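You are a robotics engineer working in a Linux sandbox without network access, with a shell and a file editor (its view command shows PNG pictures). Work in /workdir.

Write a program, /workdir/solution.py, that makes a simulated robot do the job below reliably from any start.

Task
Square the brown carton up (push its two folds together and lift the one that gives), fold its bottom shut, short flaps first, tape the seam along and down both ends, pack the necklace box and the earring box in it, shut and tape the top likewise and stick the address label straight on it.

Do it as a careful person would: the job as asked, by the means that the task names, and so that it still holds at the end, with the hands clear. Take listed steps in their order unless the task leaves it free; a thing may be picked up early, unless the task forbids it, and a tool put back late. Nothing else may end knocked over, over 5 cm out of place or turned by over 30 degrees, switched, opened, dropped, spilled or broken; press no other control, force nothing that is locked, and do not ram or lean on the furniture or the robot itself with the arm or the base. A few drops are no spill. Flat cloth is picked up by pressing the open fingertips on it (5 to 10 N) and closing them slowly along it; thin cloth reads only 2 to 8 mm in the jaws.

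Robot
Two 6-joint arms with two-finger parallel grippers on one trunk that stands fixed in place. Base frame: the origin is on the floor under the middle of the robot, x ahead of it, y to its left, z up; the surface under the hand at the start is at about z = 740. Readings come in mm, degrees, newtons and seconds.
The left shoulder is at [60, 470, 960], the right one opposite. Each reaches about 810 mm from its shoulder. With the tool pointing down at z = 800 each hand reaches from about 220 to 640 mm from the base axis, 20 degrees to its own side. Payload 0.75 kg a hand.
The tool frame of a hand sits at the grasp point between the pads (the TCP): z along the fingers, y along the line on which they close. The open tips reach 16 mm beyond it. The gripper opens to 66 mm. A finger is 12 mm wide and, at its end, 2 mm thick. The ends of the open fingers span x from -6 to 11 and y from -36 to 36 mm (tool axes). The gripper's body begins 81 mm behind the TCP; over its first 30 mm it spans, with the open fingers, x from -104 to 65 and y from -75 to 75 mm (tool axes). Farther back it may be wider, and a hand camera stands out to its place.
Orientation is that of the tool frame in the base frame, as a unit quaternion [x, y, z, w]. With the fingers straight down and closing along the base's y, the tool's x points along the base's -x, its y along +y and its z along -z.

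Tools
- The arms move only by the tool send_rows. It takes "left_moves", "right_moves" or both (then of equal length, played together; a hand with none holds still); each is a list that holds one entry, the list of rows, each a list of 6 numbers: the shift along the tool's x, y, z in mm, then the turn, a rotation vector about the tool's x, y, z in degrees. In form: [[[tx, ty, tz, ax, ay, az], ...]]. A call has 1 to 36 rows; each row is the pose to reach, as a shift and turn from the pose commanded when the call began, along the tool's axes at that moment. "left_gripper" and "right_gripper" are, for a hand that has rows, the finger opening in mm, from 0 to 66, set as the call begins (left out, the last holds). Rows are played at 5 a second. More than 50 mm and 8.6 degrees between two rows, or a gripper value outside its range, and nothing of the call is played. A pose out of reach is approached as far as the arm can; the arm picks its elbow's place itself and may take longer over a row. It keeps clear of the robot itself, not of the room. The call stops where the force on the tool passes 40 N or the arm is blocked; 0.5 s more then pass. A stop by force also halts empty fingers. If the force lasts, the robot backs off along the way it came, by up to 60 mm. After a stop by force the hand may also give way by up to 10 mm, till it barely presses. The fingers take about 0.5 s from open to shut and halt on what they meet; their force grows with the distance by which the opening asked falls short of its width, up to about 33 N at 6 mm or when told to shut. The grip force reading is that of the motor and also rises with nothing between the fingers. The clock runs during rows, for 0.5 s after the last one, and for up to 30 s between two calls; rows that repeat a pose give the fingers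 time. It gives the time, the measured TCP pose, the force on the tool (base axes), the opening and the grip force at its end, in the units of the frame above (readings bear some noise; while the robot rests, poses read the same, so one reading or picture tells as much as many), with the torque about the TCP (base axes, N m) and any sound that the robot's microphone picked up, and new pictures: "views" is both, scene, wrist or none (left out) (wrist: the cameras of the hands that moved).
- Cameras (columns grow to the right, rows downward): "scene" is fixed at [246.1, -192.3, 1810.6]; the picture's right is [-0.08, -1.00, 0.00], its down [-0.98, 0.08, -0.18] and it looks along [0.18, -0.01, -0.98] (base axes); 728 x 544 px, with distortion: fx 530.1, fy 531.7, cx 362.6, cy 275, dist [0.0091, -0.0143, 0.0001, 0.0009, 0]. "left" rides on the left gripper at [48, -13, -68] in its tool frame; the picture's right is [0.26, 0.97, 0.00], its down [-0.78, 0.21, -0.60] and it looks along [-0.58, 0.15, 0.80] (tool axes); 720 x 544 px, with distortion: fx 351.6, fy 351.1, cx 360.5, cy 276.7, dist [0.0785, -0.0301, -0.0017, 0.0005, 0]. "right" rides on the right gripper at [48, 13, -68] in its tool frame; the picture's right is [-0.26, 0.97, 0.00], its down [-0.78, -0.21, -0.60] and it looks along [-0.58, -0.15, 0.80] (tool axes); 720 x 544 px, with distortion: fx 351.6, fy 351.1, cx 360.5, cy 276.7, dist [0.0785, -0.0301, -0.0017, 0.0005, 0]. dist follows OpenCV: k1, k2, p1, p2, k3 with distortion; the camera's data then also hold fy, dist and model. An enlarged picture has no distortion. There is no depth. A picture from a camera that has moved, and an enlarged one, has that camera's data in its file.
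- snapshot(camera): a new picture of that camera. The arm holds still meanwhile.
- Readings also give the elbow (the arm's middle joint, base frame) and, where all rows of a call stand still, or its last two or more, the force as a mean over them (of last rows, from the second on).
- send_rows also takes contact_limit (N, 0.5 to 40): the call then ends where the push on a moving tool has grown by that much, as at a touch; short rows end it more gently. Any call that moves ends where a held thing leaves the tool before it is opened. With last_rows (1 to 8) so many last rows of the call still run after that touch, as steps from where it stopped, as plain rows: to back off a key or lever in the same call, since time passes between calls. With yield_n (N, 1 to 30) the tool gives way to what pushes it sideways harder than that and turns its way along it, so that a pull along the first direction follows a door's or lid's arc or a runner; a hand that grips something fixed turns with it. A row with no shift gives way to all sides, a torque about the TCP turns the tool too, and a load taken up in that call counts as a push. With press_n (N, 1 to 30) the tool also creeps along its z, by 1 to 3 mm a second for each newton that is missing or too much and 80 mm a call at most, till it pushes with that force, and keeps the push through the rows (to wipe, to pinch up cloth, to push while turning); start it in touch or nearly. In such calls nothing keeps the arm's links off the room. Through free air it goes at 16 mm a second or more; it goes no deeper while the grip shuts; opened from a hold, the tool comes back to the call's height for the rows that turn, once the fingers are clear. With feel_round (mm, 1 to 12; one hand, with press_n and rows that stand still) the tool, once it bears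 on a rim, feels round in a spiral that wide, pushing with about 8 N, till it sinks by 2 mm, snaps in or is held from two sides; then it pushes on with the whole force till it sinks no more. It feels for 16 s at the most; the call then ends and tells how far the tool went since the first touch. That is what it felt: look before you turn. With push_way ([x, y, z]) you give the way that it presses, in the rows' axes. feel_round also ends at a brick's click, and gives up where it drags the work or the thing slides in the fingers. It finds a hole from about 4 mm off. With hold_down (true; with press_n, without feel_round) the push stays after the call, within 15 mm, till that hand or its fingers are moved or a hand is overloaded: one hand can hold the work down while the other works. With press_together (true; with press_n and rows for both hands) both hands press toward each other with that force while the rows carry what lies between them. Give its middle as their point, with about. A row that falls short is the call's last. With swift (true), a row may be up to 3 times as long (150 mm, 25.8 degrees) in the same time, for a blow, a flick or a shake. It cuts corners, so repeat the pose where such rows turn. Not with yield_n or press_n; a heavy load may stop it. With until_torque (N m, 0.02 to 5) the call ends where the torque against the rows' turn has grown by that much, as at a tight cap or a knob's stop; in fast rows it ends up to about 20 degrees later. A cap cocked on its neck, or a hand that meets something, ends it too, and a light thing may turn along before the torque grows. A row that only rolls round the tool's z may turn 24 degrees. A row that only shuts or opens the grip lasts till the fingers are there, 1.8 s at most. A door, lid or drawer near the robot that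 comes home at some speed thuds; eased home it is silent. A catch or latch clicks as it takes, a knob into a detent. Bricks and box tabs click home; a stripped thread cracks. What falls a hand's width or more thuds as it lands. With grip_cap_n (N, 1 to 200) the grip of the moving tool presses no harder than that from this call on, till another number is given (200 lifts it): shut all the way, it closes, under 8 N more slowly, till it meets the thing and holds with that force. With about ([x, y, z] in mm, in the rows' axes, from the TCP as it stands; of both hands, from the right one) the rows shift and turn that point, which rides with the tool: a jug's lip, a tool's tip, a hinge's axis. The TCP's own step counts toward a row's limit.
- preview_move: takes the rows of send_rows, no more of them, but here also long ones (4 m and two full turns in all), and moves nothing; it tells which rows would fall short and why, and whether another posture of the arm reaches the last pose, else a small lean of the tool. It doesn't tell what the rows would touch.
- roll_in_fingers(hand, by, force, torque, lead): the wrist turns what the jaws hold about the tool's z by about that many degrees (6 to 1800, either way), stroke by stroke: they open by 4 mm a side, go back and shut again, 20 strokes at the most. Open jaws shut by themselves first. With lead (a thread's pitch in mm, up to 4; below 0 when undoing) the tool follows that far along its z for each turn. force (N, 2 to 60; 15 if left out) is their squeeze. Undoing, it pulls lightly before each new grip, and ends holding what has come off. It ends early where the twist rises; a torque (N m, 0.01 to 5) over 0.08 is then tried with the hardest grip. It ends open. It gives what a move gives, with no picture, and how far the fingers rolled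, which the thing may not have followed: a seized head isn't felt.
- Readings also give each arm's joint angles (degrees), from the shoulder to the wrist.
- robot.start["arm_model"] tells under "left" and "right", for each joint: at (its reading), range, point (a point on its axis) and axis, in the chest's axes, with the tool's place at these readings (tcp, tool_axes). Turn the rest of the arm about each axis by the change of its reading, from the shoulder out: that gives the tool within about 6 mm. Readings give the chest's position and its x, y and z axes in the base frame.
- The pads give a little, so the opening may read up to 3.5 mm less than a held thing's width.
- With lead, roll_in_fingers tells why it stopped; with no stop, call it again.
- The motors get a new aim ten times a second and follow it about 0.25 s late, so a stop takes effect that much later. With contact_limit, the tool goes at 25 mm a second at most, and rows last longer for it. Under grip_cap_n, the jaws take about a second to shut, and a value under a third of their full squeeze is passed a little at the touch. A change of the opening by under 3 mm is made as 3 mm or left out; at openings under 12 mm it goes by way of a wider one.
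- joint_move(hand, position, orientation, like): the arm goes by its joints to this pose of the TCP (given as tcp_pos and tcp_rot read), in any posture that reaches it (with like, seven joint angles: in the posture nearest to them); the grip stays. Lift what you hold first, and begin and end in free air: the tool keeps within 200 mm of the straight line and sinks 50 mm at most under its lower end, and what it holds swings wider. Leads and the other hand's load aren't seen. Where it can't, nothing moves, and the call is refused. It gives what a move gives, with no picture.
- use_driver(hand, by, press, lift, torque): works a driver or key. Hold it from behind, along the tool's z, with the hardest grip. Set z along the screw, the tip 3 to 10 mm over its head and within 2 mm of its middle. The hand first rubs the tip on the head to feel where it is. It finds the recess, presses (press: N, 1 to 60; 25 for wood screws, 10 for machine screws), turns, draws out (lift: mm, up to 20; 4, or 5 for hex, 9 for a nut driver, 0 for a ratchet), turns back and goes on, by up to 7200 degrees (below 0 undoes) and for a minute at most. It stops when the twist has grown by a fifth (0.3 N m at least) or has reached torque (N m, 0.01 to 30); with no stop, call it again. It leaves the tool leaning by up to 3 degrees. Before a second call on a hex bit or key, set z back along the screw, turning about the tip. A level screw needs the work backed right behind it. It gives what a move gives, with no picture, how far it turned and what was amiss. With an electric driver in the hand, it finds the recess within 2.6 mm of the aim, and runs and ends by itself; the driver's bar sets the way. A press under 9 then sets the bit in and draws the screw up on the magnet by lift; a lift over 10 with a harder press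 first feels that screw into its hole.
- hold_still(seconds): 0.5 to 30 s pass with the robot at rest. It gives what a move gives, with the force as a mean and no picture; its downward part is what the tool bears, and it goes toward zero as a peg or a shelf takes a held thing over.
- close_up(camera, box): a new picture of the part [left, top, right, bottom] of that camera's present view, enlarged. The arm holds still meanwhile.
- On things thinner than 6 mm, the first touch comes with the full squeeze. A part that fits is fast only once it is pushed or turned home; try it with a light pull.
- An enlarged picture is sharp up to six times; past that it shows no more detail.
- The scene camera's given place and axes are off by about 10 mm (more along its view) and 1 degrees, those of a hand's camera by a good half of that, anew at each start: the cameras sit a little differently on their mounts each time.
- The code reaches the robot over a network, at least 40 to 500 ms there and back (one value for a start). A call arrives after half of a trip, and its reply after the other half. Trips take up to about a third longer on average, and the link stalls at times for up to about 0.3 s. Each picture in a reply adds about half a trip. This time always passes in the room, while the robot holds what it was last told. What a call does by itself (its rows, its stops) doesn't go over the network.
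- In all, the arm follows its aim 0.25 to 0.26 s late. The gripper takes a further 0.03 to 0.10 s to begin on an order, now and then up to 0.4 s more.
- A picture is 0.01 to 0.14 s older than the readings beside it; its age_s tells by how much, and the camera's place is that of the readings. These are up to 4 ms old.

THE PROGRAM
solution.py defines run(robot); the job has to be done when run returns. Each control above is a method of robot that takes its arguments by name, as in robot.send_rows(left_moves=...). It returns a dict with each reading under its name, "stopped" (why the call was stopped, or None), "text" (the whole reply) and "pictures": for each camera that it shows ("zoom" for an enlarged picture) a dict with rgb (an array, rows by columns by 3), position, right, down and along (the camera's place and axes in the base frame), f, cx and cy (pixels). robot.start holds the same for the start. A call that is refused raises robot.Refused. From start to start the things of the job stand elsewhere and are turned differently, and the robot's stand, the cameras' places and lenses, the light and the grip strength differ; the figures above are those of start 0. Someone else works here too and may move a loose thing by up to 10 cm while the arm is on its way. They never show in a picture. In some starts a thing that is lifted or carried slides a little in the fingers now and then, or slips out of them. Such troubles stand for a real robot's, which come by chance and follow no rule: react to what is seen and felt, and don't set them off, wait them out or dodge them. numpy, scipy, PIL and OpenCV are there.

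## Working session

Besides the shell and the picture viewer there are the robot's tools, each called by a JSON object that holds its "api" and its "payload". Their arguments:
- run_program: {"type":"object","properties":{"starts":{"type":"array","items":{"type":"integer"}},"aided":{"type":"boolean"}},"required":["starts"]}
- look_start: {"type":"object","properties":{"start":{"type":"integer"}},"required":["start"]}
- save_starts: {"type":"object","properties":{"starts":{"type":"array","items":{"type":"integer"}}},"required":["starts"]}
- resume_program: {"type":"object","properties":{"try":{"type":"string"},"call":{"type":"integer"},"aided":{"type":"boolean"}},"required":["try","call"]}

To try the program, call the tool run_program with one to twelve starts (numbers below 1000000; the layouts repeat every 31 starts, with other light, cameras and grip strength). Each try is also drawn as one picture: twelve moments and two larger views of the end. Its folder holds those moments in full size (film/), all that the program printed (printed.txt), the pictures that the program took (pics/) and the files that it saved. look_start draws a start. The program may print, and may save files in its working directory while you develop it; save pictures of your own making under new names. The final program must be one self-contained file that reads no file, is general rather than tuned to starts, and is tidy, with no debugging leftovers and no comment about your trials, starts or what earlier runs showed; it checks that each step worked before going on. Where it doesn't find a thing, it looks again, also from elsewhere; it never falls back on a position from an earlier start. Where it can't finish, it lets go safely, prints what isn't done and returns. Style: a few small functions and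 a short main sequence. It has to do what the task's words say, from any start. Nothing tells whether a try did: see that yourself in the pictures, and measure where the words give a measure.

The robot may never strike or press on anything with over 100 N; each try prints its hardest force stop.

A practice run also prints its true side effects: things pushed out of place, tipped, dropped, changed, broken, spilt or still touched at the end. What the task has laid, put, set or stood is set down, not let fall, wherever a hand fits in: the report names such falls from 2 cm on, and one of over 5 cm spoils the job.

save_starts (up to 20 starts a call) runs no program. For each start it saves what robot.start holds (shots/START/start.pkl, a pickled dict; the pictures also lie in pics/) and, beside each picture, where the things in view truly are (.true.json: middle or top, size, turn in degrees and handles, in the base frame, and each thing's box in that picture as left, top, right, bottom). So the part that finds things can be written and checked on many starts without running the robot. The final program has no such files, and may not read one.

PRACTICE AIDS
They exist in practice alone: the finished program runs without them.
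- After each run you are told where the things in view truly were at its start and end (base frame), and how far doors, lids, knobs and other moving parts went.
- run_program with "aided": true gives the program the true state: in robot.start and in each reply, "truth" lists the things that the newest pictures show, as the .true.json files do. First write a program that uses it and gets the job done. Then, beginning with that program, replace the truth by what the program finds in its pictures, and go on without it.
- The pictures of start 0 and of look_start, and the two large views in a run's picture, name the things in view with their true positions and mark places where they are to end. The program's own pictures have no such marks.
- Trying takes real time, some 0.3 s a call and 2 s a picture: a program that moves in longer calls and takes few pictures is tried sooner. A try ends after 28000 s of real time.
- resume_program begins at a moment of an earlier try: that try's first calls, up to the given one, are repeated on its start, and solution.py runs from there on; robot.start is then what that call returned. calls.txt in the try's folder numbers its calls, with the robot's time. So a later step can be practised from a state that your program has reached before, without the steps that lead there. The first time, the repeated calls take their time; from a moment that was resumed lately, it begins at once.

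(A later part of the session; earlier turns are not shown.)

```bash
cd /workdir && ls && ls dev runs && cat dev/lib0.py && cat dev/lib1.py
```

```text
__pycache__
dev
mk
mont.py
pics
runs
shots
show
solution.py
start0
summ.py
dev:
cal1.py
cal2.py
cal3.py
calib.py
e1.py
e2.py
e3.py
e4.py
e5.py
e6.py
id.py
id2.py
leaf.png
lib0.py
lib1.py
t_cal.py
vis0.py

runs:
003_start0
004_start0
005_start0
005_start1
006_start0
007_start0
007_start31
008_start0
009_start7
010_start7
011_start7
012_start7
013_start7
014_start7
015_start7
import json, time, pickle
import numpy as np
import cv2
from scipy.spatial.transform import Rotation as Rot, Slerp

def unit(v):
    v = np.asarray(v, float); return v/np.linalg.norm(v)
def rot(axis, deg):
    return Rot.from_rotvec(unit(axis)*np.radians(deg)).as_matrix()
def tool(z, y):
    z = unit(z); y = unit(np.asarray(y, float)-z*np.dot(y, z))
    return np.column_stack([np.cross(y, z), y, z])
def ang(A, B):
    return np.degrees(Rot.from_matrix(A.T@B).magnitude())
def pose(r, h):
    return np.array(r[h+'_tcp_pos']), Rot.from_quat(r[h+'_tcp_rot']).as_matrix()
DOWN = tool([0,0,-1],[0,1,0])
np.set_printoptions(precision=1, suppress=True, linewidth=200)

SIDE = {'left': 1, 'right': -1}
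UPPER, FORE, HAND = 305.9, 300.0, 199.8
LO = np.array([-175, -104, 2, -175, -105, -175.]); HI = np.array([175, 70, 178, 175, 126, 175.])
FLANGE = np.array([[0,0,1],[0,1,0],[-1,0,0.]])
def rx(a):
    c, s = np.cos(np.radians(a)), np.sin(np.radians(a)); return np.array([[1,0,0],[0,c,-s],[0,s,c]])
def ry(a):
    c, s = np.cos(np.radians(a)), np.sin(np.radians(a)); return np.array([[c,0,s],[0,1,0],[-s,0,c]])
def rz(a):
    c, s = np.cos(np.radians(a)), np.sin(np.radians(a)); return np.array([[c,-s,0],[s,c,0],[0,0,1]])
def chain(h, q):
    s = SIDE[h]
    base = np.array([60, 470*s, 960.]); A = rz(-s*q[0])
    elbow = base + A@ry(q[1]-78.75)@[UPPER,0,0]
    F = A@ry(q[1]+q[2]-90); wrist = elbow + F[:,0]*FORE
    G = F@rx(-s*q[3]); H = G@ry(q[4]); R = H@rx(-s*q[5])@FLANGE
    p = wrist + R[:,2]*HAND
    axes = np.array([[0,0,-s], A[:,1], A[:,1], -s*F[:,0], G[:,1], -s*R[:,2]])
    pts = np.array([base, base, elbow, wrist, wrist, wrist])
    return p, R, axes, pts
def fk(h, q):
    return chain(h, q)[:2]
def jac(h, q):
    p, R, axes, pts = chain(h, q)
    return np.vstack([np.cross(axes, p-pts).T/1000, axes.T])
def ik_all(h, p, R):
    s = SIDE[h]
    w = np.asarray(p, float) - R[:,2]*HAND - [60, 470*s, 960]
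    d = np.linalg.norm(w)
    if d > UPPER+FORE-0.5 or d < 20: return []
    az = np.degrees(np.arctan2(w[1], w[0])); el = np.degrees(np.arcsin(w[2]/d))
    e1 = el + np.degrees(np.arccos((UPPER**2+d*d-FORE**2)/(2*UPPER*d)))
    e2 = el - np.degrees(np.arccos((FORE**2+d*d-UPPER**2)/(2*FORE*d)))
    q2 = 78.75-e1; q3 = 90-q2-e2
    M = (rz(az)@ry(-e2)).T@R@FLANGE.T
    b = np.degrees(np.arccos(np.clip(M[0,0], -1, 1)))
    a = np.degrees(np.arctan2(M[1,0], -M[2,0])); c = np.degrees(np.arctan2(M[0,1], M[0,2]))
    wrap = lambda v: (v+180) % 360-180
    return [np.array([-s*az, q2, q3, wrap(-s*(a+k)), m*b, wrap(-s*(c+k))]) for k, m in ((0, 1), (180, -1))]
def ik(h, p, R, near):
    sol = ik_all(h, p, R)
    return min(sol, key=lambda q: np.abs(q-near).sum()) if sol else None
def joints(r, h):
    return np.delete(np.array(r[h+'_joint angles'], float), 2)

class Log:
    def __init__(self, robot):
        self.robot = robot; self.start = robot.start; self.Refused = robot.Refused; self.calls = []
    def __getattr__(self, name):
        def f(**kw):
            r = getattr(self.robot, name)(**kw)
            self.calls.append((name, kw, {k: v for k, v in r.items() if k != 'pictures'}))
            return r
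        return f
    def save(self, extra=None):
        pickle.dump((self.calls, extra), open('log.pkl', 'wb'))
import re
SAG = np.array([0, -.22, -.11, -.67, -.66, 0]); FRIC = np.array([.17, .49, .12, .14, .17, .15]); LOADF = np.array([0, .09, .09, 0, 0, 0])
def gravity(h, q):
    p, R, ax, pts = chain(h, q)
    ms = [(.8, (pts[1]+pts[2])/2, 1), (.3, pts[2]*.7+pts[3]*.3, 2), (.4, pts[2]*.2+pts[3]*.8, 3), (.15, pts[3]+R[:,2]*50, 4), (.55, p-R[:,2]*105-R[:,0]*10, 5)]
    t = np.zeros(6)
    for m, x, l in ms:
        t[:l+1] += m*.00981*np.einsum('ij,ij->i', np.cross(x-pts[:l+1], [0,0,-1]), ax[:l+1])
    return t
def lag(h, q, way):
    g = gravity(h, q)
    return SAG*g + way*(FRIC+LOADF*np.abs(g))
def quat(R): return Rot.from_matrix(R).as_quat().tolist()
def between(a, b, t):
    return a[0]+(b[0]-a[0])*t, a[1]@Rot.from_rotvec(Rot.from_matrix(a[1].T@b[1]).as_rotvec()*t).as_matrix()

class Arm:
    def __init__(self, h):
        self.h = h; self.off = np.zeros(6); self.mount = np.zeros(6); self.cmd = None
        self.bias = np.zeros(6); self.way = np.zeros(6)
    def read(self, r):
        h = self.h; p, R = pose(r, h); q = joints(r, h)
        fine = ik(h, p, R, q)
        if fine is not None and np.abs(fine-q).max() < 1: q = fine
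        self.q = q+self.off; self.p, self.R = fk(h, self.q); self.force = np.array(r[h+'_wrist_force']); self.opening = r[h+'_opening']
    def set_offsets(self, off, mount):
        self.q = self.q+off-self.off; self.goal = self.goal+off-self.off; self.off, self.mount = off, mount
        self.p, self.R = fk(self.h, self.q); self.aim = fk(self.h, self.goal)
    def order(self, q):
        step = q-self.goal
        self.way = np.clip(self.way+step/.15, -1, 1); self.goal = q
        self.aim = fk(self.h, q)
        return fk(self.h, q-self.off+lag(self.h, q, self.way)+self.bias)

class Bot:
    def __init__(self, robot):
        self.robot = robot; self.arms = {h: Arm(h) for h in SIDE}; self.L = self.arms['left']; self.R = self.arms['right']
        self.scene_error = np.zeros(6); self.took(robot.start)
    def took(self, r):
        self.r = r
        if 'truth' in r: self.truth = {t['name'].replace('brown carton ', ''): t for t in r['truth']}
        if 'left_tcp_pos' in r:
            for a in self.arms.values(): a.read(r)
            self.t = r['t']
        return r
    def jump(self, h, p, R, near=None):
        a = self.arms[h]; q = ik(h, p, R, a.q if near is None else near)
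        a.goal = a.q; a.bias[:] = 0; cmd = a.order(q)
        r = self.took(self.robot.joint_move(hand=h, position=cmd[0].tolist(), orientation=quat(cmd[1]), like=np.insert(q-a.off, 2, 0).tolist()))
        a.cmd = cmd
        if r['stopped']: print('STOP jump', r['stopped'])
    def play(self, cmds, grip={}, **kw):
        rows = {h: [self.arms[h].cmd] for h in cmds}
        for step in zip(*cmds.values()):
            n = int(max(max(np.linalg.norm(c[0]-rows[h][-1][0])/48, ang(c[1], rows[h][-1][1])/8.2) for h, c in zip(cmds, step)))+1
            for h, c in zip(cmds, step): rows[h] += [between(rows[h][-1], c, (i+1)/n) for i in range(n)]
        cmds = {h: c[1:] for h, c in rows.items()}
        n = len(next(iter(cmds.values())))
        for i in range(0, n, 36):
            args = dict(kw)
            for h, c in cmds.items():
                p0, R0 = self.arms[h].cmd
                args[h+'_moves'] = [[np.append(R0.T@(p-p0), np.degrees(Rot.from_matrix(R0.T@R).as_rotvec())).tolist() for p, R in c[i:i+36]]]
                if h in grip: args[h+'_gripper'] = grip[h]
            r = self.took(self.robot.send_rows(**args))
            for h, c in cmds.items(): self.arms[h].cmd = c[i:i+36][-1]
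            if r['stopped'] or 'short' in r['text']:
                print('STOP', r['t'], r['stopped'], [l for l in r['text'].split('\n') if 'short' in l])
            if r['stopped']:
                for h in cmds:
                    a = self.arms[h]; a.goal = a.q; a.way[:] = 0; a.bias[:] = 0; a.order(a.q); a.cmd = pose(r, h)
                return False
        return True
    def follow(self, paths, grip={}, speed=20, turn=5, **kw):
        """paths: hand -> list of true poses (equal lengths)"""
        dense = {h: [] for h in paths}; last = {h: self.arms[h].aim for h in paths}
        for k in range(len(next(iter(paths.values())))):
            n = max(max(np.linalg.norm(np.asarray(w[k][0])-last[h][0])/speed, ang(w[k][1], last[h][1])/turn) for h, w in paths.items())
            n = max(1, int(np.ceil(n)))
            for h, w in paths.items():
                nxt = (np.asarray(w[k][0], float), w[k][1])
                dense[h] += [between(last[h], nxt, (i+1)/n) for i in range(n)]; last[h] = nxt
        cmds = {}
        for h, w in dense.items():
            a = self.arms[h]; cmds[h] = []
            for p, R in w:
                q = ik(h, p, R, a.goal)
                if q is None or (q < LO).any() or (q > HI).any(): raise RuntimeError(f'{h} cannot reach {p} {q}')
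                cmds[h].append(a.order(q))
        return self.play(cmds, grip, **kw)
    def swing(self, goals, grip={}):
        n = 1
        for h, q in goals.items():
            poses = [fk(h, g) for g in np.linspace(self.arms[h].goal, q, 13)]
            n = max(n, *(12*max(np.linalg.norm(u[0]-v[0])/34, ang(u[1], v[1])/6.5) for u, v in zip(poses, poses[1:])))
        steps = np.linspace(0, 1, int(n)+2)[1:].tolist()+[1]
        starts = {h: self.arms[h].goal for h in goals}
        return self.play({h: [self.arms[h].order(starts[h]+(q-starts[h])*t) for t in steps] for h, q in goals.items()}, grip)
    def view(self, cam='scene', box=None):
        h = None if cam == 'scene' else cam
        v = dict(self.look(cam, box), hand=h, q=h and self.arms[h].q-self.arms[h].off)
        v['grey'] = cv2.cvtColor(v['rgb'], cv2.COLOR_RGB2GRAY)
        v['cam'] = true_cam(v, self.arms[h].off, self.arms[h].mount) if h else true_cam(v, None, self.scene_error)
        return v
    def go(self, h, *poses, grip=None, **kw):
        return self.follow({h: list(poses)}, {} if grip is None else {h: grip}, **kw)
    def grip(self, h, w, **kw):
        return self.play({h: [self.arms[h].cmd]*2}, {h: w}, **kw)
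    def settle(self, *hands, tol=1.2, tries=3):
        for _ in range(tries):
            cmds = {}
            for h in hands:
                a = self.arms[h]; e = a.goal-a.q
                if np.linalg.norm(a.aim[0]-a.p) < tol and np.abs(e).max() < .6: continue
                big = np.abs(e) > .06
                a.bias += np.where(big & (e*a.way > 0), e*.9, 0); a.way = np.where(big, np.sign(e), a.way)
                cmds[h] = [a.order(a.goal)]*2
            if not cmds: return
            self.play(cmds)
    def look(self, cam='scene', box=None):
        r = self.took(self.robot.snapshot(camera=cam) if box is None else self.robot.close_up(camera=cam, box=[int(v) for v in box]))
        return r['pictures'][cam if box is None else 'zoom']
    def say(self, tag=''):
        s = f'{self.t:.0f}s {tag}:'
        for a in self.arms.values():
            if a.cmd is not None: s += f' {a.h[0].upper()}{a.p.round().astype(int)} e{a.p-a.aim[0]} F{a.force.round().astype(int)}' + (f' o{a.opening}' if 0 < a.opening < 66 else '')
        print(re.sub(' +', ' ', s))
    def state(self, tag=''):
        t = self.truth; c = t.get('brown carton')
        s = f'   [{tag}] ' + (f"front {c['centre']} yaw {c['yaw']} tilt {c['tilt']} " if c else '')
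        s += ' '.join(f"{''.join(w[0] for w in k.split())}={v['now']:.0f}" for k, v in sorted(t.items()) if 'now' in v)
        print(s)
def dev_save(b, name, **extra):
    st = {h: {k: v for k, v in vars(a).items()} for h, a in b.arms.items()}
    pickle.dump((st, {k: v for k, v in vars(b).items() if k not in ('robot', 'arms', 'L', 'R', 'r')}, extra), open(f'state_{name}.pkl', 'wb'))
    print('SAVED', name, 'after call', len(b.robot.calls), 't', b.t)
def dev_load(robot, path):
    b = Bot(robot); st, rest, extra = pickle.load(open('/workdir/runs/'+path, 'rb'))
    for h, a in b.arms.items(): vars(a).update(st[h])
    vars(b).update(rest)
    return b
def lean(toward, deg, y):
    """tool whose fingers point down and, by deg, along the level direction toward"""
    return tool(unit(toward)*np.sin(np.radians(deg))-np.array([0,0,np.cos(np.radians(deg))]), y)
def tip(p, R):
    return np.asarray(p, float)-R@[2.5, 0, 16], R
X, Y, Z = np.eye(3)
```

```bash
cd /workdir && cat dev/vis0.py dev/calib.py dev/e6.py; cat mk show
```

```text
def cam_of(pic):
    return np.array(pic['position'],float), np.column_stack([pic['right'],pic['down'],pic['along']])
def intr(pic):
    K=np.array([[pic['f'],0,pic['cx']],[0,pic.get('fy',pic['f']),pic['cy']],[0,0,1.]])
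    return K,np.array(pic.get('dist',np.zeros(5)),float)
def ortho(C):
    u,_,v=np.linalg.svd(C); return u@v
def proj(pic,P,cam=None):
    c,C=cam or pic.get('cam') or cam_of(pic); K,d=intr(pic)
    X=(np.asarray(P,float)-c)@C; x=X[...,0]/X[...,2]; y=X[...,1]/X[...,2]; r2=x*x+y*y
    g=1+d[0]*r2+d[1]*r2*r2+d[4]*r2**3
    xd=x*g+2*d[2]*x*y+d[3]*(r2+2*x*x); yd=y*g+d[2]*(r2+2*y*y)+2*d[3]*x*y
    out=np.stack([xd*K[0,0]+K[0,2],yd*K[1,1]+K[1,2]],-1)
    out[(X[...,2]<1)|(r2>2.5)]=-1e4
    return out
def rays(pic,uv,cam=None):
    c,C=cam or pic.get('cam') or cam_of(pic); K,d=intr(pic)
    n=cv2.undistortPoints(np.asarray(uv,float).reshape(-1,1,2),K,d).reshape(-1,2)
    return np.column_stack([n,np.ones(len(n))])@C.T
def onplane(pic,uv,z,cam=None):
    c,C=cam or pic.get('cam') or cam_of(pic); r=rays(pic,uv,cam); return c+r*((z-c[2])/r[:,2])[:,None]
from scipy.optimize import least_squares
def eye_pose(h, place, target, roll=0, dip=12):
    """Tool pose that puts the hand's camera at place, with target dip degrees above the picture's middle."""
    s = SIDE[h]
    mount = ortho(np.array([[.26*s, .97, 0], [-.78, .21*s, -.6], [-.58, .15*s, .8]]).T)
    along = unit(np.asarray(target, float)-place); down = unit(Z-along*along[2])
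    R = np.column_stack([np.cross(down, along), down, along])@rz(roll)@rx(-dip)@mount.T
    return place-R@[48, -13*s, -68], R
def true_cam(view, off, mount):
    h, q = view['hand'], view['q']; c, C = cam_of(view); C = ortho(C)
    if h is None:
        return c+mount[:3], Rot.from_rotvec(np.radians(mount[3:])).as_matrix()@C
    (p0, R0), (p1, R1) = fk(h, q), fk(h, q+off)
    return p1+R1@(R0.T@(c-p0)+mount[:3]), R1@rx(mount[3])@ry(mount[4])@R0.T@C
def board_frame(centre, yaw=0, tilt=30):
    return centre, rz(yaw)@ry(tilt)@np.array([[0, 0, 1], [-1, 0, 0], [0, -1, 0.]])
def warp(view, P, cam=None):
    uv = proj(view, P, cam).astype(np.float32)
    return cv2.remap(view['grey'], uv[..., 0], uv[..., 1], cv2.INTER_LINEAR)
def match_board(ref, view, board):
    """Pixels of the same spots of the leaflet in two views."""
    o, B = board; size = np.array([760, 520])
    place = lambda xy: o+(xy-size/2)@B[:, :2].T
    grid = np.dstack(np.meshgrid(np.arange(size[0]), np.arange(size[1]))).astype(float)
    a, b = warp(ref, place(grid)), warp(view, place(grid))
    sift = cv2.SIFT_create(contrastThreshold=.02)
    (ka, da), (kb, db) = sift.detectAndCompute(a, None), sift.detectAndCompute(b, None)
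    if min(len(ka), len(kb)) < 20: return None
    m = [x for x, y in cv2.BFMatcher().knnMatch(da, db, 2) if x.distance < .8*y.distance]
    if len(m) < 15: return None
    pa, pb = np.array([ka[x.queryIdx].pt for x in m]), np.array([kb[x.trainIdx].pt for x in m])
    H, good = cv2.findHomography(pa, pb, cv2.RANSAC, 2.)
    if H is None or good.sum() < 15: return None
    spots = cv2.goodFeaturesToTrack(a, 300, .02, 9).reshape(-1, 2).astype(int)
    a = cv2.GaussianBlur(a, (0, 0), 1)
    for _ in range(2):
        b = cv2.GaussianBlur(warp(view, place(cv2.perspectiveTransform(grid, H))), (0, 0), 1)
        pa, pb = [], []
        for x, y in spots[(spots >= 16).all(1) & (spots < size-16).all(1)]:
            s = cv2.matchTemplate(b[y-15:y+16, x-15:x+16], a[y-11:y+12, x-11:x+12], cv2.TM_CCOEFF_NORMED)
            j, i = np.unravel_index(s.argmax(), s.shape)
            if s[j, i] > .9 and 0 < min(i, j) and max(i, j) < 8:
                pa.append([x, y]); pb.append([x+i-4+peak(*s[j, i-1:i+2]), y+j-4+peak(*s[j-1:j+2, i])])
        if len(pa) < 20: return None
        pa, pb = np.array(pa, float), cv2.perspectiveTransform(np.array([pb], float), H)[0]
        H, good = cv2.findHomography(pa, pb, cv2.RANSAC, .7)
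        if H is None or good.sum() < 20: return None
    good = good.ravel() > 0
    return proj(ref, place(pa[good])), proj(view, place(pb[good]))
def peak(a, b, c):
    return .5*(a-c)/min(a-2*b+c, -1e-9)
SPREAD = np.array(([1, .6, .6, 2, 2, 3]+[8, 8, 8, .5, .5, .01])*2+[15, 15, 15, 1.2, 1.2, 1.2]+[150, 15, .05])
def fit_board(ref, pairs, centre):
    """Joint offsets and camera mounts of both arms, the scene camera's error, and the leaflet's plane."""
    def parts(x):
        return {'left': (x[:6], x[6:12]), 'right': (x[12:18], x[18:24]), None: (None, x[24:30])}
    def spots(x, uv):
        o, B = board_frame(centre+x[30]*X, x[31], 30+x[32]); cam = true_cam(ref, *parts(x)[ref['hand']])
        d = rays(ref, uv, cam)
        return cam[0]+d*((o-cam[0])@B[:, 2]/(d@B[:, 2]))[:, None]
    def misses(y):
        x = y*SPREAD
        return np.concatenate([(proj(v, spots(x, a), true_cam(v, *parts(x)[v['hand']]))-b).ravel() for v, a, b in pairs]+[y])
    y = least_squares(misses, np.zeros(len(SPREAD)), max_nfev=15).x
    fit = least_squares(misses, y, loss='soft_l1', f_scale=.5, max_nfev=15); x = fit.x*SPREAD
    P = spots(x, np.vstack([a for _, a, _ in pairs]))
    return parts(x), board_frame(np.median(P, 0), x[31], 30+x[32]), np.median(np.abs(fit.fun))
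LOOKS = {'right': [((280, -480, 1160), -50), ((470, -480, 1160), 100), ((280, 50, 1040), 150), ((280, 50, 1160), 50), ((280, -80, 1040), -50)],
         'left': [((470, 120, 1040), 0), ((380, 120, 1160), -100), ((280, -150, 1160), -100), ((470, -20, 940), 0), ((280, -20, 1160), 150)]}
PARK = {'left': np.array([45, -25, 110, 0, 90, 0.])*[0, 1, 1, 1, 1, 1]+[-10, 0, 0, 0, 0, 0], 'right': np.array([-25, -25, 110, 0, 90, 0.])}
def upright(h, p, R):
    sol = ik_all(h, p, R)
    return sol[0] if sol and (sol[0] > LO+2).all() and (sol[0] < HI-2).all() else None
def calibrate(b):
    centre = np.array([740, -200, 870.]); pairs = []
    def glance(h, place, roll, dip=12):
        q = upright(h, *eye_pose(h, np.array(place, float), centre, roll, dip))
        if q is None: return None
        b.swing({h: q})
        return b.view(h)
    def add(view):
        m = view and match_board(ref, view, board)
        if m: pairs.append((view, *m))
        print('view', view and view['hand'], m and len(m[0]))
    for h in SIDE: b.jump(h, *fk(h, b.arms[h].q))
    b.swing(PARK)
    ref = glance('right', (300, -250, 1040), 0, 20); board = board_frame(centre)
    for h in LOOKS:
        for place, roll in LOOKS[h]:
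            add(glance(h, place, roll))
            if len(pairs) == 2:
                _, board, _ = fit_board(ref, pairs, centre); centre = board[0]
        b.swing({h: PARK[h]})
    scene = b.view('scene')
    uv = proj(scene, [board[0]+board[1]@[i, j, 0] for i in (-220, 220) for j in (-160, 160)])
    add(b.view('scene', box_round(scene, uv)))
    parts, board, miss = fit_board(ref, pairs, centre)
    for h in SIDE: b.arms[h].set_offsets(*parts[h])
    b.scene_error = parts[None][1]; b.board = board
    print('calibrated', miss, parts, board)
    return ref, pairs
def box_round(pic, uv, pad=0):
    size = np.array(pic['rgb'].shape[1::-1])
    return np.r_[np.clip(uv.min(0)-pad, 0, size-40), np.clip(uv.max(0)+pad, 40, size)]
def run(robot):
    robot=Log(robot); b=dev_load(robot,'010_start7/state_cal.pkl')
    o=np.array([415,-60,740.]); C=rz(-89); ex,ey=C[:,0],C[:,1]
    P=lambda x,y,z:o+C@[x,y,z]
    RL=lean(ex,27,-ex); RR=lean(-ex,27,-ex)
    tl=lambda x,z:(P(x,35,z)-RL@[4,33,16],RL)
    tr=lambda x,z:(P(x,35,z)-RR@[4,-33,16],RR)
    b.swing({'left':upright('left',*tl(-118,120)),'right':upright('right',*tr(275,120))},{'left':66,'right':66})
    b.follow({'left':[tl(-110,15)],'right':[tr(262,20)]}); b.settle('left','right')
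    b.follow({'left':[tl(-108,3.5)],'right':[tr(259,8.5)]},speed=5); b.settle('left','right',tol=.7); b.say(); b.look(); b.state()
    for d in (3,6,10,14,18,22,26):
        ok=b.follow({'left':[tl(-105+d*.7,3.5)],'right':[tr(255-d*1.3,8.5+d*.1)]},speed=3); b.say(d); b.state()
        if not ok or b.truth['left wall']['now']>8: break
    b.look('left'); b.look('right'); b.look()
#!/bin/sh
cd /workdir; cat dev/lib0.py dev/vis0.py dev/lib1.py dev/calib.py $(for f in "$@"; do echo dev/$f.py; done) > solution.py; python3 -m py_compile solution.py
#!/usr/bin/env python3
import sys,glob,cv2
sys.path.insert(0,'/workdir')
from mont import mont
run=glob.glob('/workdir/runs/'+sys.argv[1]+'*')[0]; sel=sys.argv[2] if len(sys.argv)>2 else ':'; cols=int(sys.argv[3]) if len(sys.argv)>3 else 2; sc=float(sys.argv[4]) if len(sys.argv)>4 else 1
fs=sorted(glob.glob(run+'/pics/*.png'))
fs=eval('fs[%s]'%sel) if ':' in sel else [fs[int(i)] for i in sel.split(',')]
ims=[]
for f in fs:
    im=cv2.resize(cv2.imread(f),None,fx=sc,fy=sc,interpolation=cv2.INTER_AREA); cv2.putText(im,f.split('/')[-1][:-4],(4,16),0,.55,(0,255,255),2); ims.append(im)
cv2.imwrite('/workdir/pics/a.png',mont(ims,cols)); print(len(fs),'pictures')
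```

View /workdir/start0/pics/000_scene.png

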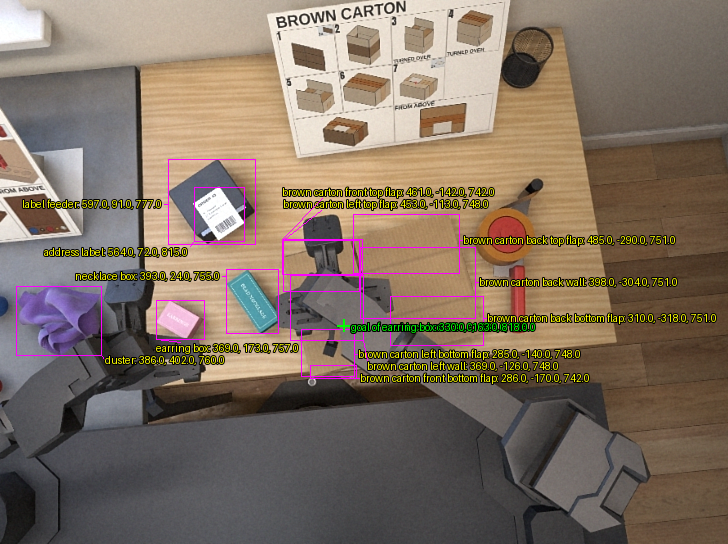

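```bash
cd /workdir && python3 -c "
import json
t=json.load(open('shots/7/pics/000_scene.true.json')) if False else None
import glob
f=sorted(glob.glob('shots/7/**/*.true.json',recursive=True)); print(f)
t=json.load(open([x for x in f if 'scene' in x][0]))
for x in (t if isinstance(t,list) else t.get('things',t)): print(x)
"; cat runs/015_start7/printed.txt; ls runs/015_start7/pics
```

```text
['shots/7/pics/000_left.true.json', 'shots/7/pics/000_right.true.json', 'shots/7/pics/000_scene.true.json']
{'name': 'brown carton', 'centre': [415.0, -60.0, 742.0], 'size': [210.0, 101.0, 4.0], 'yaw': -89.0, 'tilt': 0, 'foot_top_z': [740.0, 743.0]}
{'name': 'necklace box', 'centre': [366.0, 119.0, 755.0], 'size': [50.0, 120.0, 30.0], 'yaw': -120.0, 'tilt': 0, 'foot_top_z': [740.0, 770.0], 'box': [313, 265, 321, 286]}
{'name': 'brown carton inside', 'top': [371.0, -61.0, 818.0], 'size': [198.0, 138.0], 'yaw': -89.0}
{'name': 'earring box', 'centre': [341.0, 282.0, 757.0], 'size': [50.0, 70.0, 34.0], 'yaw': -69.0, 'tilt': 0, 'foot_top_z': [740.0, 774.0], 'box': [195, 192, 243, 240]}
{'name': 'address label', 'centre': [501.0, 226.0, 815.0], 'size': [60.0, 90.0, 0.0], 'yaw': -122.0, 'tilt': 0, 'foot_top_z': [814.0, 816.0], 'box': [279, 156, 334, 190]}
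{'name': 'label feeder', 'centre': [533.0, 206.0, 777.0], 'size': [120.0, 118.0, 75.0], 'yaw': -122.0, 'tilt': 0, 'foot_top_z': [740.0, 815.0], 'box': [292, 141, 365, 223]}
{'name': 'brown carton left bottom flap', 'centre': [330.0, -32.0, 748.0], 'handles': [[301.0, -57.0, 749.0]], 'moves': 'turns', 'axis': [0.02, -1.0, 0.03], 'pivot': [368.0, -31.0, 748.0], 'now': 0.0, 'shut_open': [90.0, 0.0], 'box': [287, 309, 367, 401]}
{'name': 'brown carton front bottom flap', 'centre': [327.0, -62.0, 742.0], 'handles': [[296.0, -29.0, 742.0]], 'moves': 'turns', 'axis': [-0.02, 1.0, 0.0], 'pivot': [365.0, -61.0, 742.0], 'now': 0.0, 'shut_open': [90.0, 0.0], 'box': [300, 364, 367, 434]}
{'name': 'brown carton left wall', 'centre': [415.0, -30.0, 748.0], 'moves': 'turns', 'axis': [-1.0, -0.02, 0.0], 'pivot': [417.0, -105.0, 749.0], 'now': 2.0, 'shut_open': [90.0, 0.0], 'box': [311, 275, 411, 372]}
{'name': 'brown carton back bottom flap', 'centre': [330.0, -212.0, 751.0], 'handles': [[301.0, -247.0, 751.0]], 'moves': 'turns', 'axis': [0.02, -1.0, 0.0], 'pivot': [368.0, -211.0, 751.0], 'now': 0.0, 'shut_open': [90.0, 0.0], 'box': [332, 375, 457, 512]}
{'name': 'brown carton back wall', 'centre': [419.0, -210.0, 751.0], 'moves': 'turns', 'axis': [-1.0, -0.02, 0.0], 'pivot': [421.0, -315.0, 749.0], 'now': 178.0, 'shut_open': [90.0, 0.0], 'box': [367, 335, 505, 479]}
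{'name': 'brown carton left top flap', 'centre': [500.0, -28.0, 748.0], 'handles': [[529.0, -27.0, 748.0]], 'moves': 'turns', 'axis': [-0.02, 1.0, -0.03], 'pivot': [461.0, -29.0, 748.0], 'now': 0.0, 'shut_open': [90.0, 0.0], 'box': [355, 251, 443, 335]}
{'name': 'brown carton front top flap', 'centre': [504.0, -58.0, 742.0], 'handles': [[534.0, -57.0, 742.0]], 'moves': 'turns', 'axis': [0.02, -1.0, 0.0], 'pivot': [466.0, -59.0, 742.0], 'now': 0.0, 'shut_open': [90.0, 0.0], 'box': [388, 251, 446, 336]}
{'name': 'brown carton back top flap', 'centre': [508.0, -208.0, 751.0], 'handles': [[538.0, -207.0, 751.0]], 'moves': 'turns', 'axis': [-0.02, 1.0, 0.0], 'pivot': [470.0, -209.0, 751.0], 'now': 0.0, 'shut_open': [90.0, 0.0], 'box': [415, 308, 537, 432]}
{'name': 'duster', 'centre': [336.0, 502.0, 760.0], 'corners': [[292.0, 544.0, 763.0], [285.0, 430.0, 746.0], [390.0, 440.0, 741.0], [392.0, 612.0, 741.0]], 'top_z': 809.0, 'own_corners': [[322.0, 521.0, 741.0], [285.0, 430.0, 746.0], [390.0, 440.0, 741.0], [392.0, 612.0, 741.0]], 'lies_open': 0.18, 'box': [120, 95, 192, 183]}
122s : L[452 26 772] e[-0.7 -0.1 -0.9] F[ 15 -11 -8] R[ 458 -296 779] e[ 0.1 -0.1 0.8] F[10 2 -8]
   [] bbf=0 btf=0 bw=178 fbf=0 ftf=0 lbf=0 ltf=0 lw=2
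123s 3: L[453 25 772] e[ 0.8 3.1 -0.6] F[-17 18 4] R[ 462 -292 782] e[ 3.6 -3.4 3.5] F[-9 -6 0]
   [] bbf=0 btf=0 bw=178 fbf=0 ftf=0 lbf=0 ltf=0 lw=2
125s 6: L[455 24 771] e[ 2.3 5.1 -1.7] F[-19 20 5] R[ 463 -291 782] e[ 5. -7. 3.3] F[-11 -8 4]
   [] bbf=0 btf=0 bw=178 fbf=0 ftf=0 lbf=0 ltf=0 lw=2
126s 10: L[456 25 771] e[ 3.4 8. -1.8] F[-18 23 7] R[ 464 -291 779] e[ 6. -12.1 0. ] F[-12 -14 8]
   [] bbf=0 btf=0 bw=178 fbf=0 ftf=0 lbf=0 ltf=0 lw=2
127s 14: L[457 24 771] e[ 4.1 10.7 -2. ] F[-21 26 8] R[ 464 -291 779] e[ 5.9 -16.8 -0.5] F[ -8 -17 8]
   [] bbf=0 btf=0 bw=178 fbf=0 ftf=0 lbf=0 ltf=0 lw=2
128s 18: L[460 25 771] e[ 6.8 13.8 -1.9] F[-20 29 9] R[ 465 -290 778] e[ 6.9 -21.2 -1.1] F[-12 -20 8]
   [] bbf=0 btf=0 bw=178 fbf=0 ftf=0 lbf=0 ltf=0 lw=2
STOP 129.6 stopped in row 2 (left hand): the force on the tool passed its limit at 40 N (the readings are from after the stop); the commanded pose is now the measured one []
130s 22: L[462 25 771] e[0. 0. 0.] F[-1 1 0] R[ 466 -290 778] e[0. 0. 0.] F[-2 -1 0]
   [] bbf=0 btf=0 bw=178 fbf=0 ftf=0 lbf=0 ltf=0 lw=2
047_scene.json
047_scene.png
058_scene.json
058_scene.png
066_left.json
066_left.png
067_right.json
067_right.png
068_scene.json
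068_scene.png
```

View /workdir/dev/leaf.png

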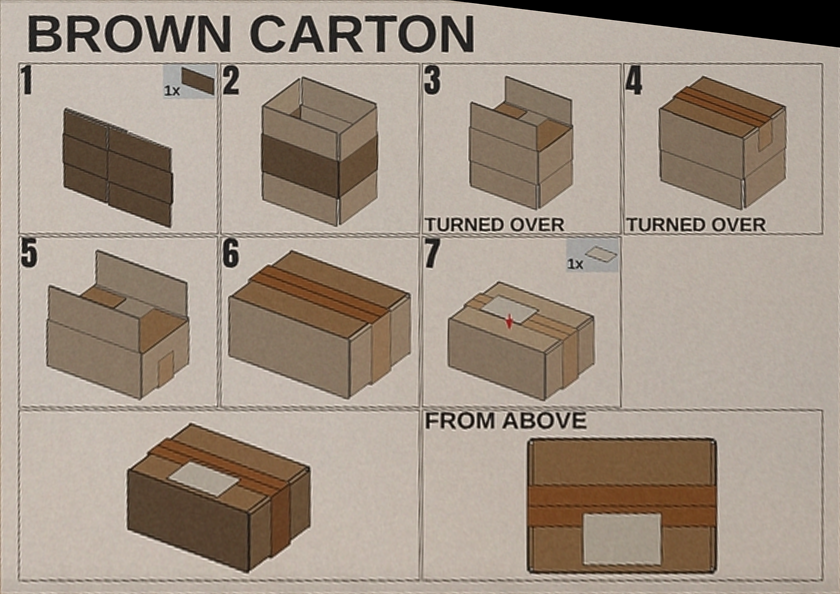

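```bash
cd /workdir && for r in runs/*; do echo $r $(ls $r/pics/*.png 2>/dev/null | wc -l); done; ./show 003 : 4 0.45
```

```text
runs/003_start0 10
runs/004_start0 10
runs/005_start0 3
runs/005_start1 3
runs/006_start0 7
runs/007_start0 55
runs/007_start31 55
runs/008_start0 7
runs/009_start7 7
runs/010_start7 17
runs/011_start7 3
runs/012_start7 3
runs/013_start7 7
runs/014_start7 5
runs/015_start7 5
10 pictures
```

View /workdir/pics/a.png

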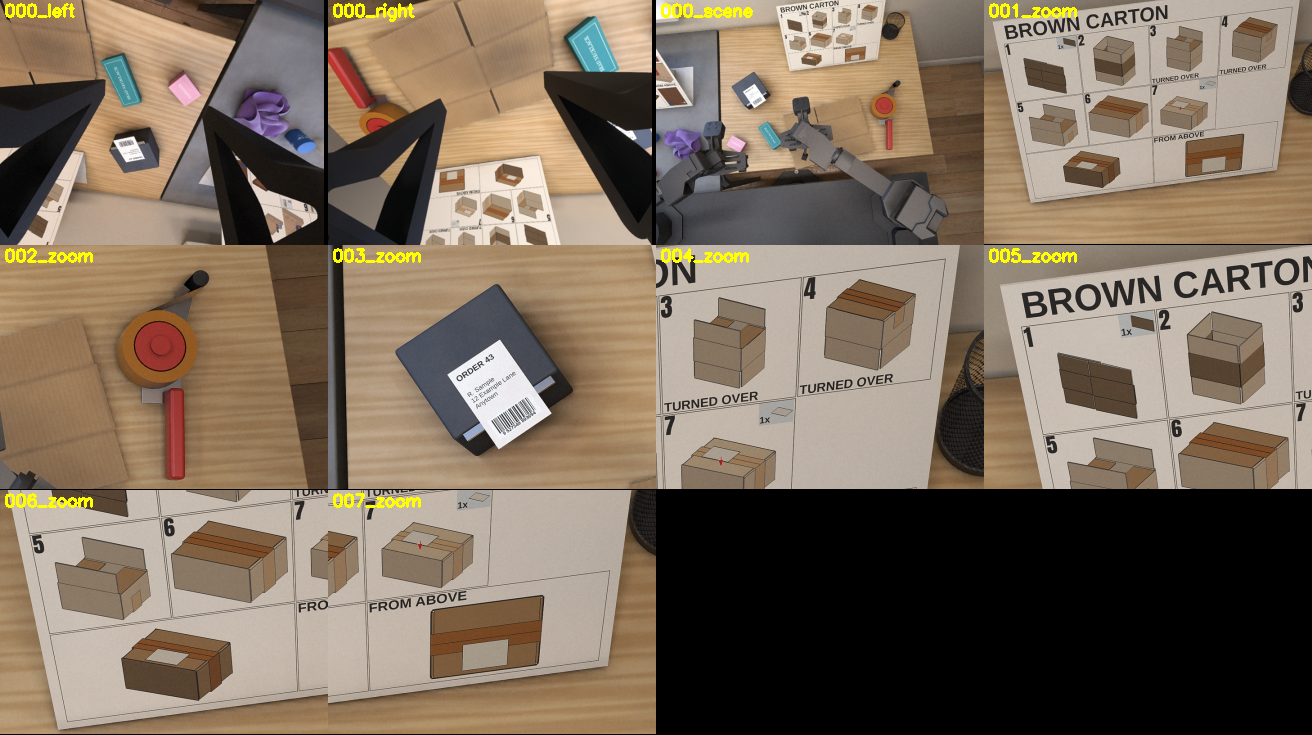

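```bash
cd /workdir && ./show 004 3: 3 0.62
```

```text
7 pictures
```

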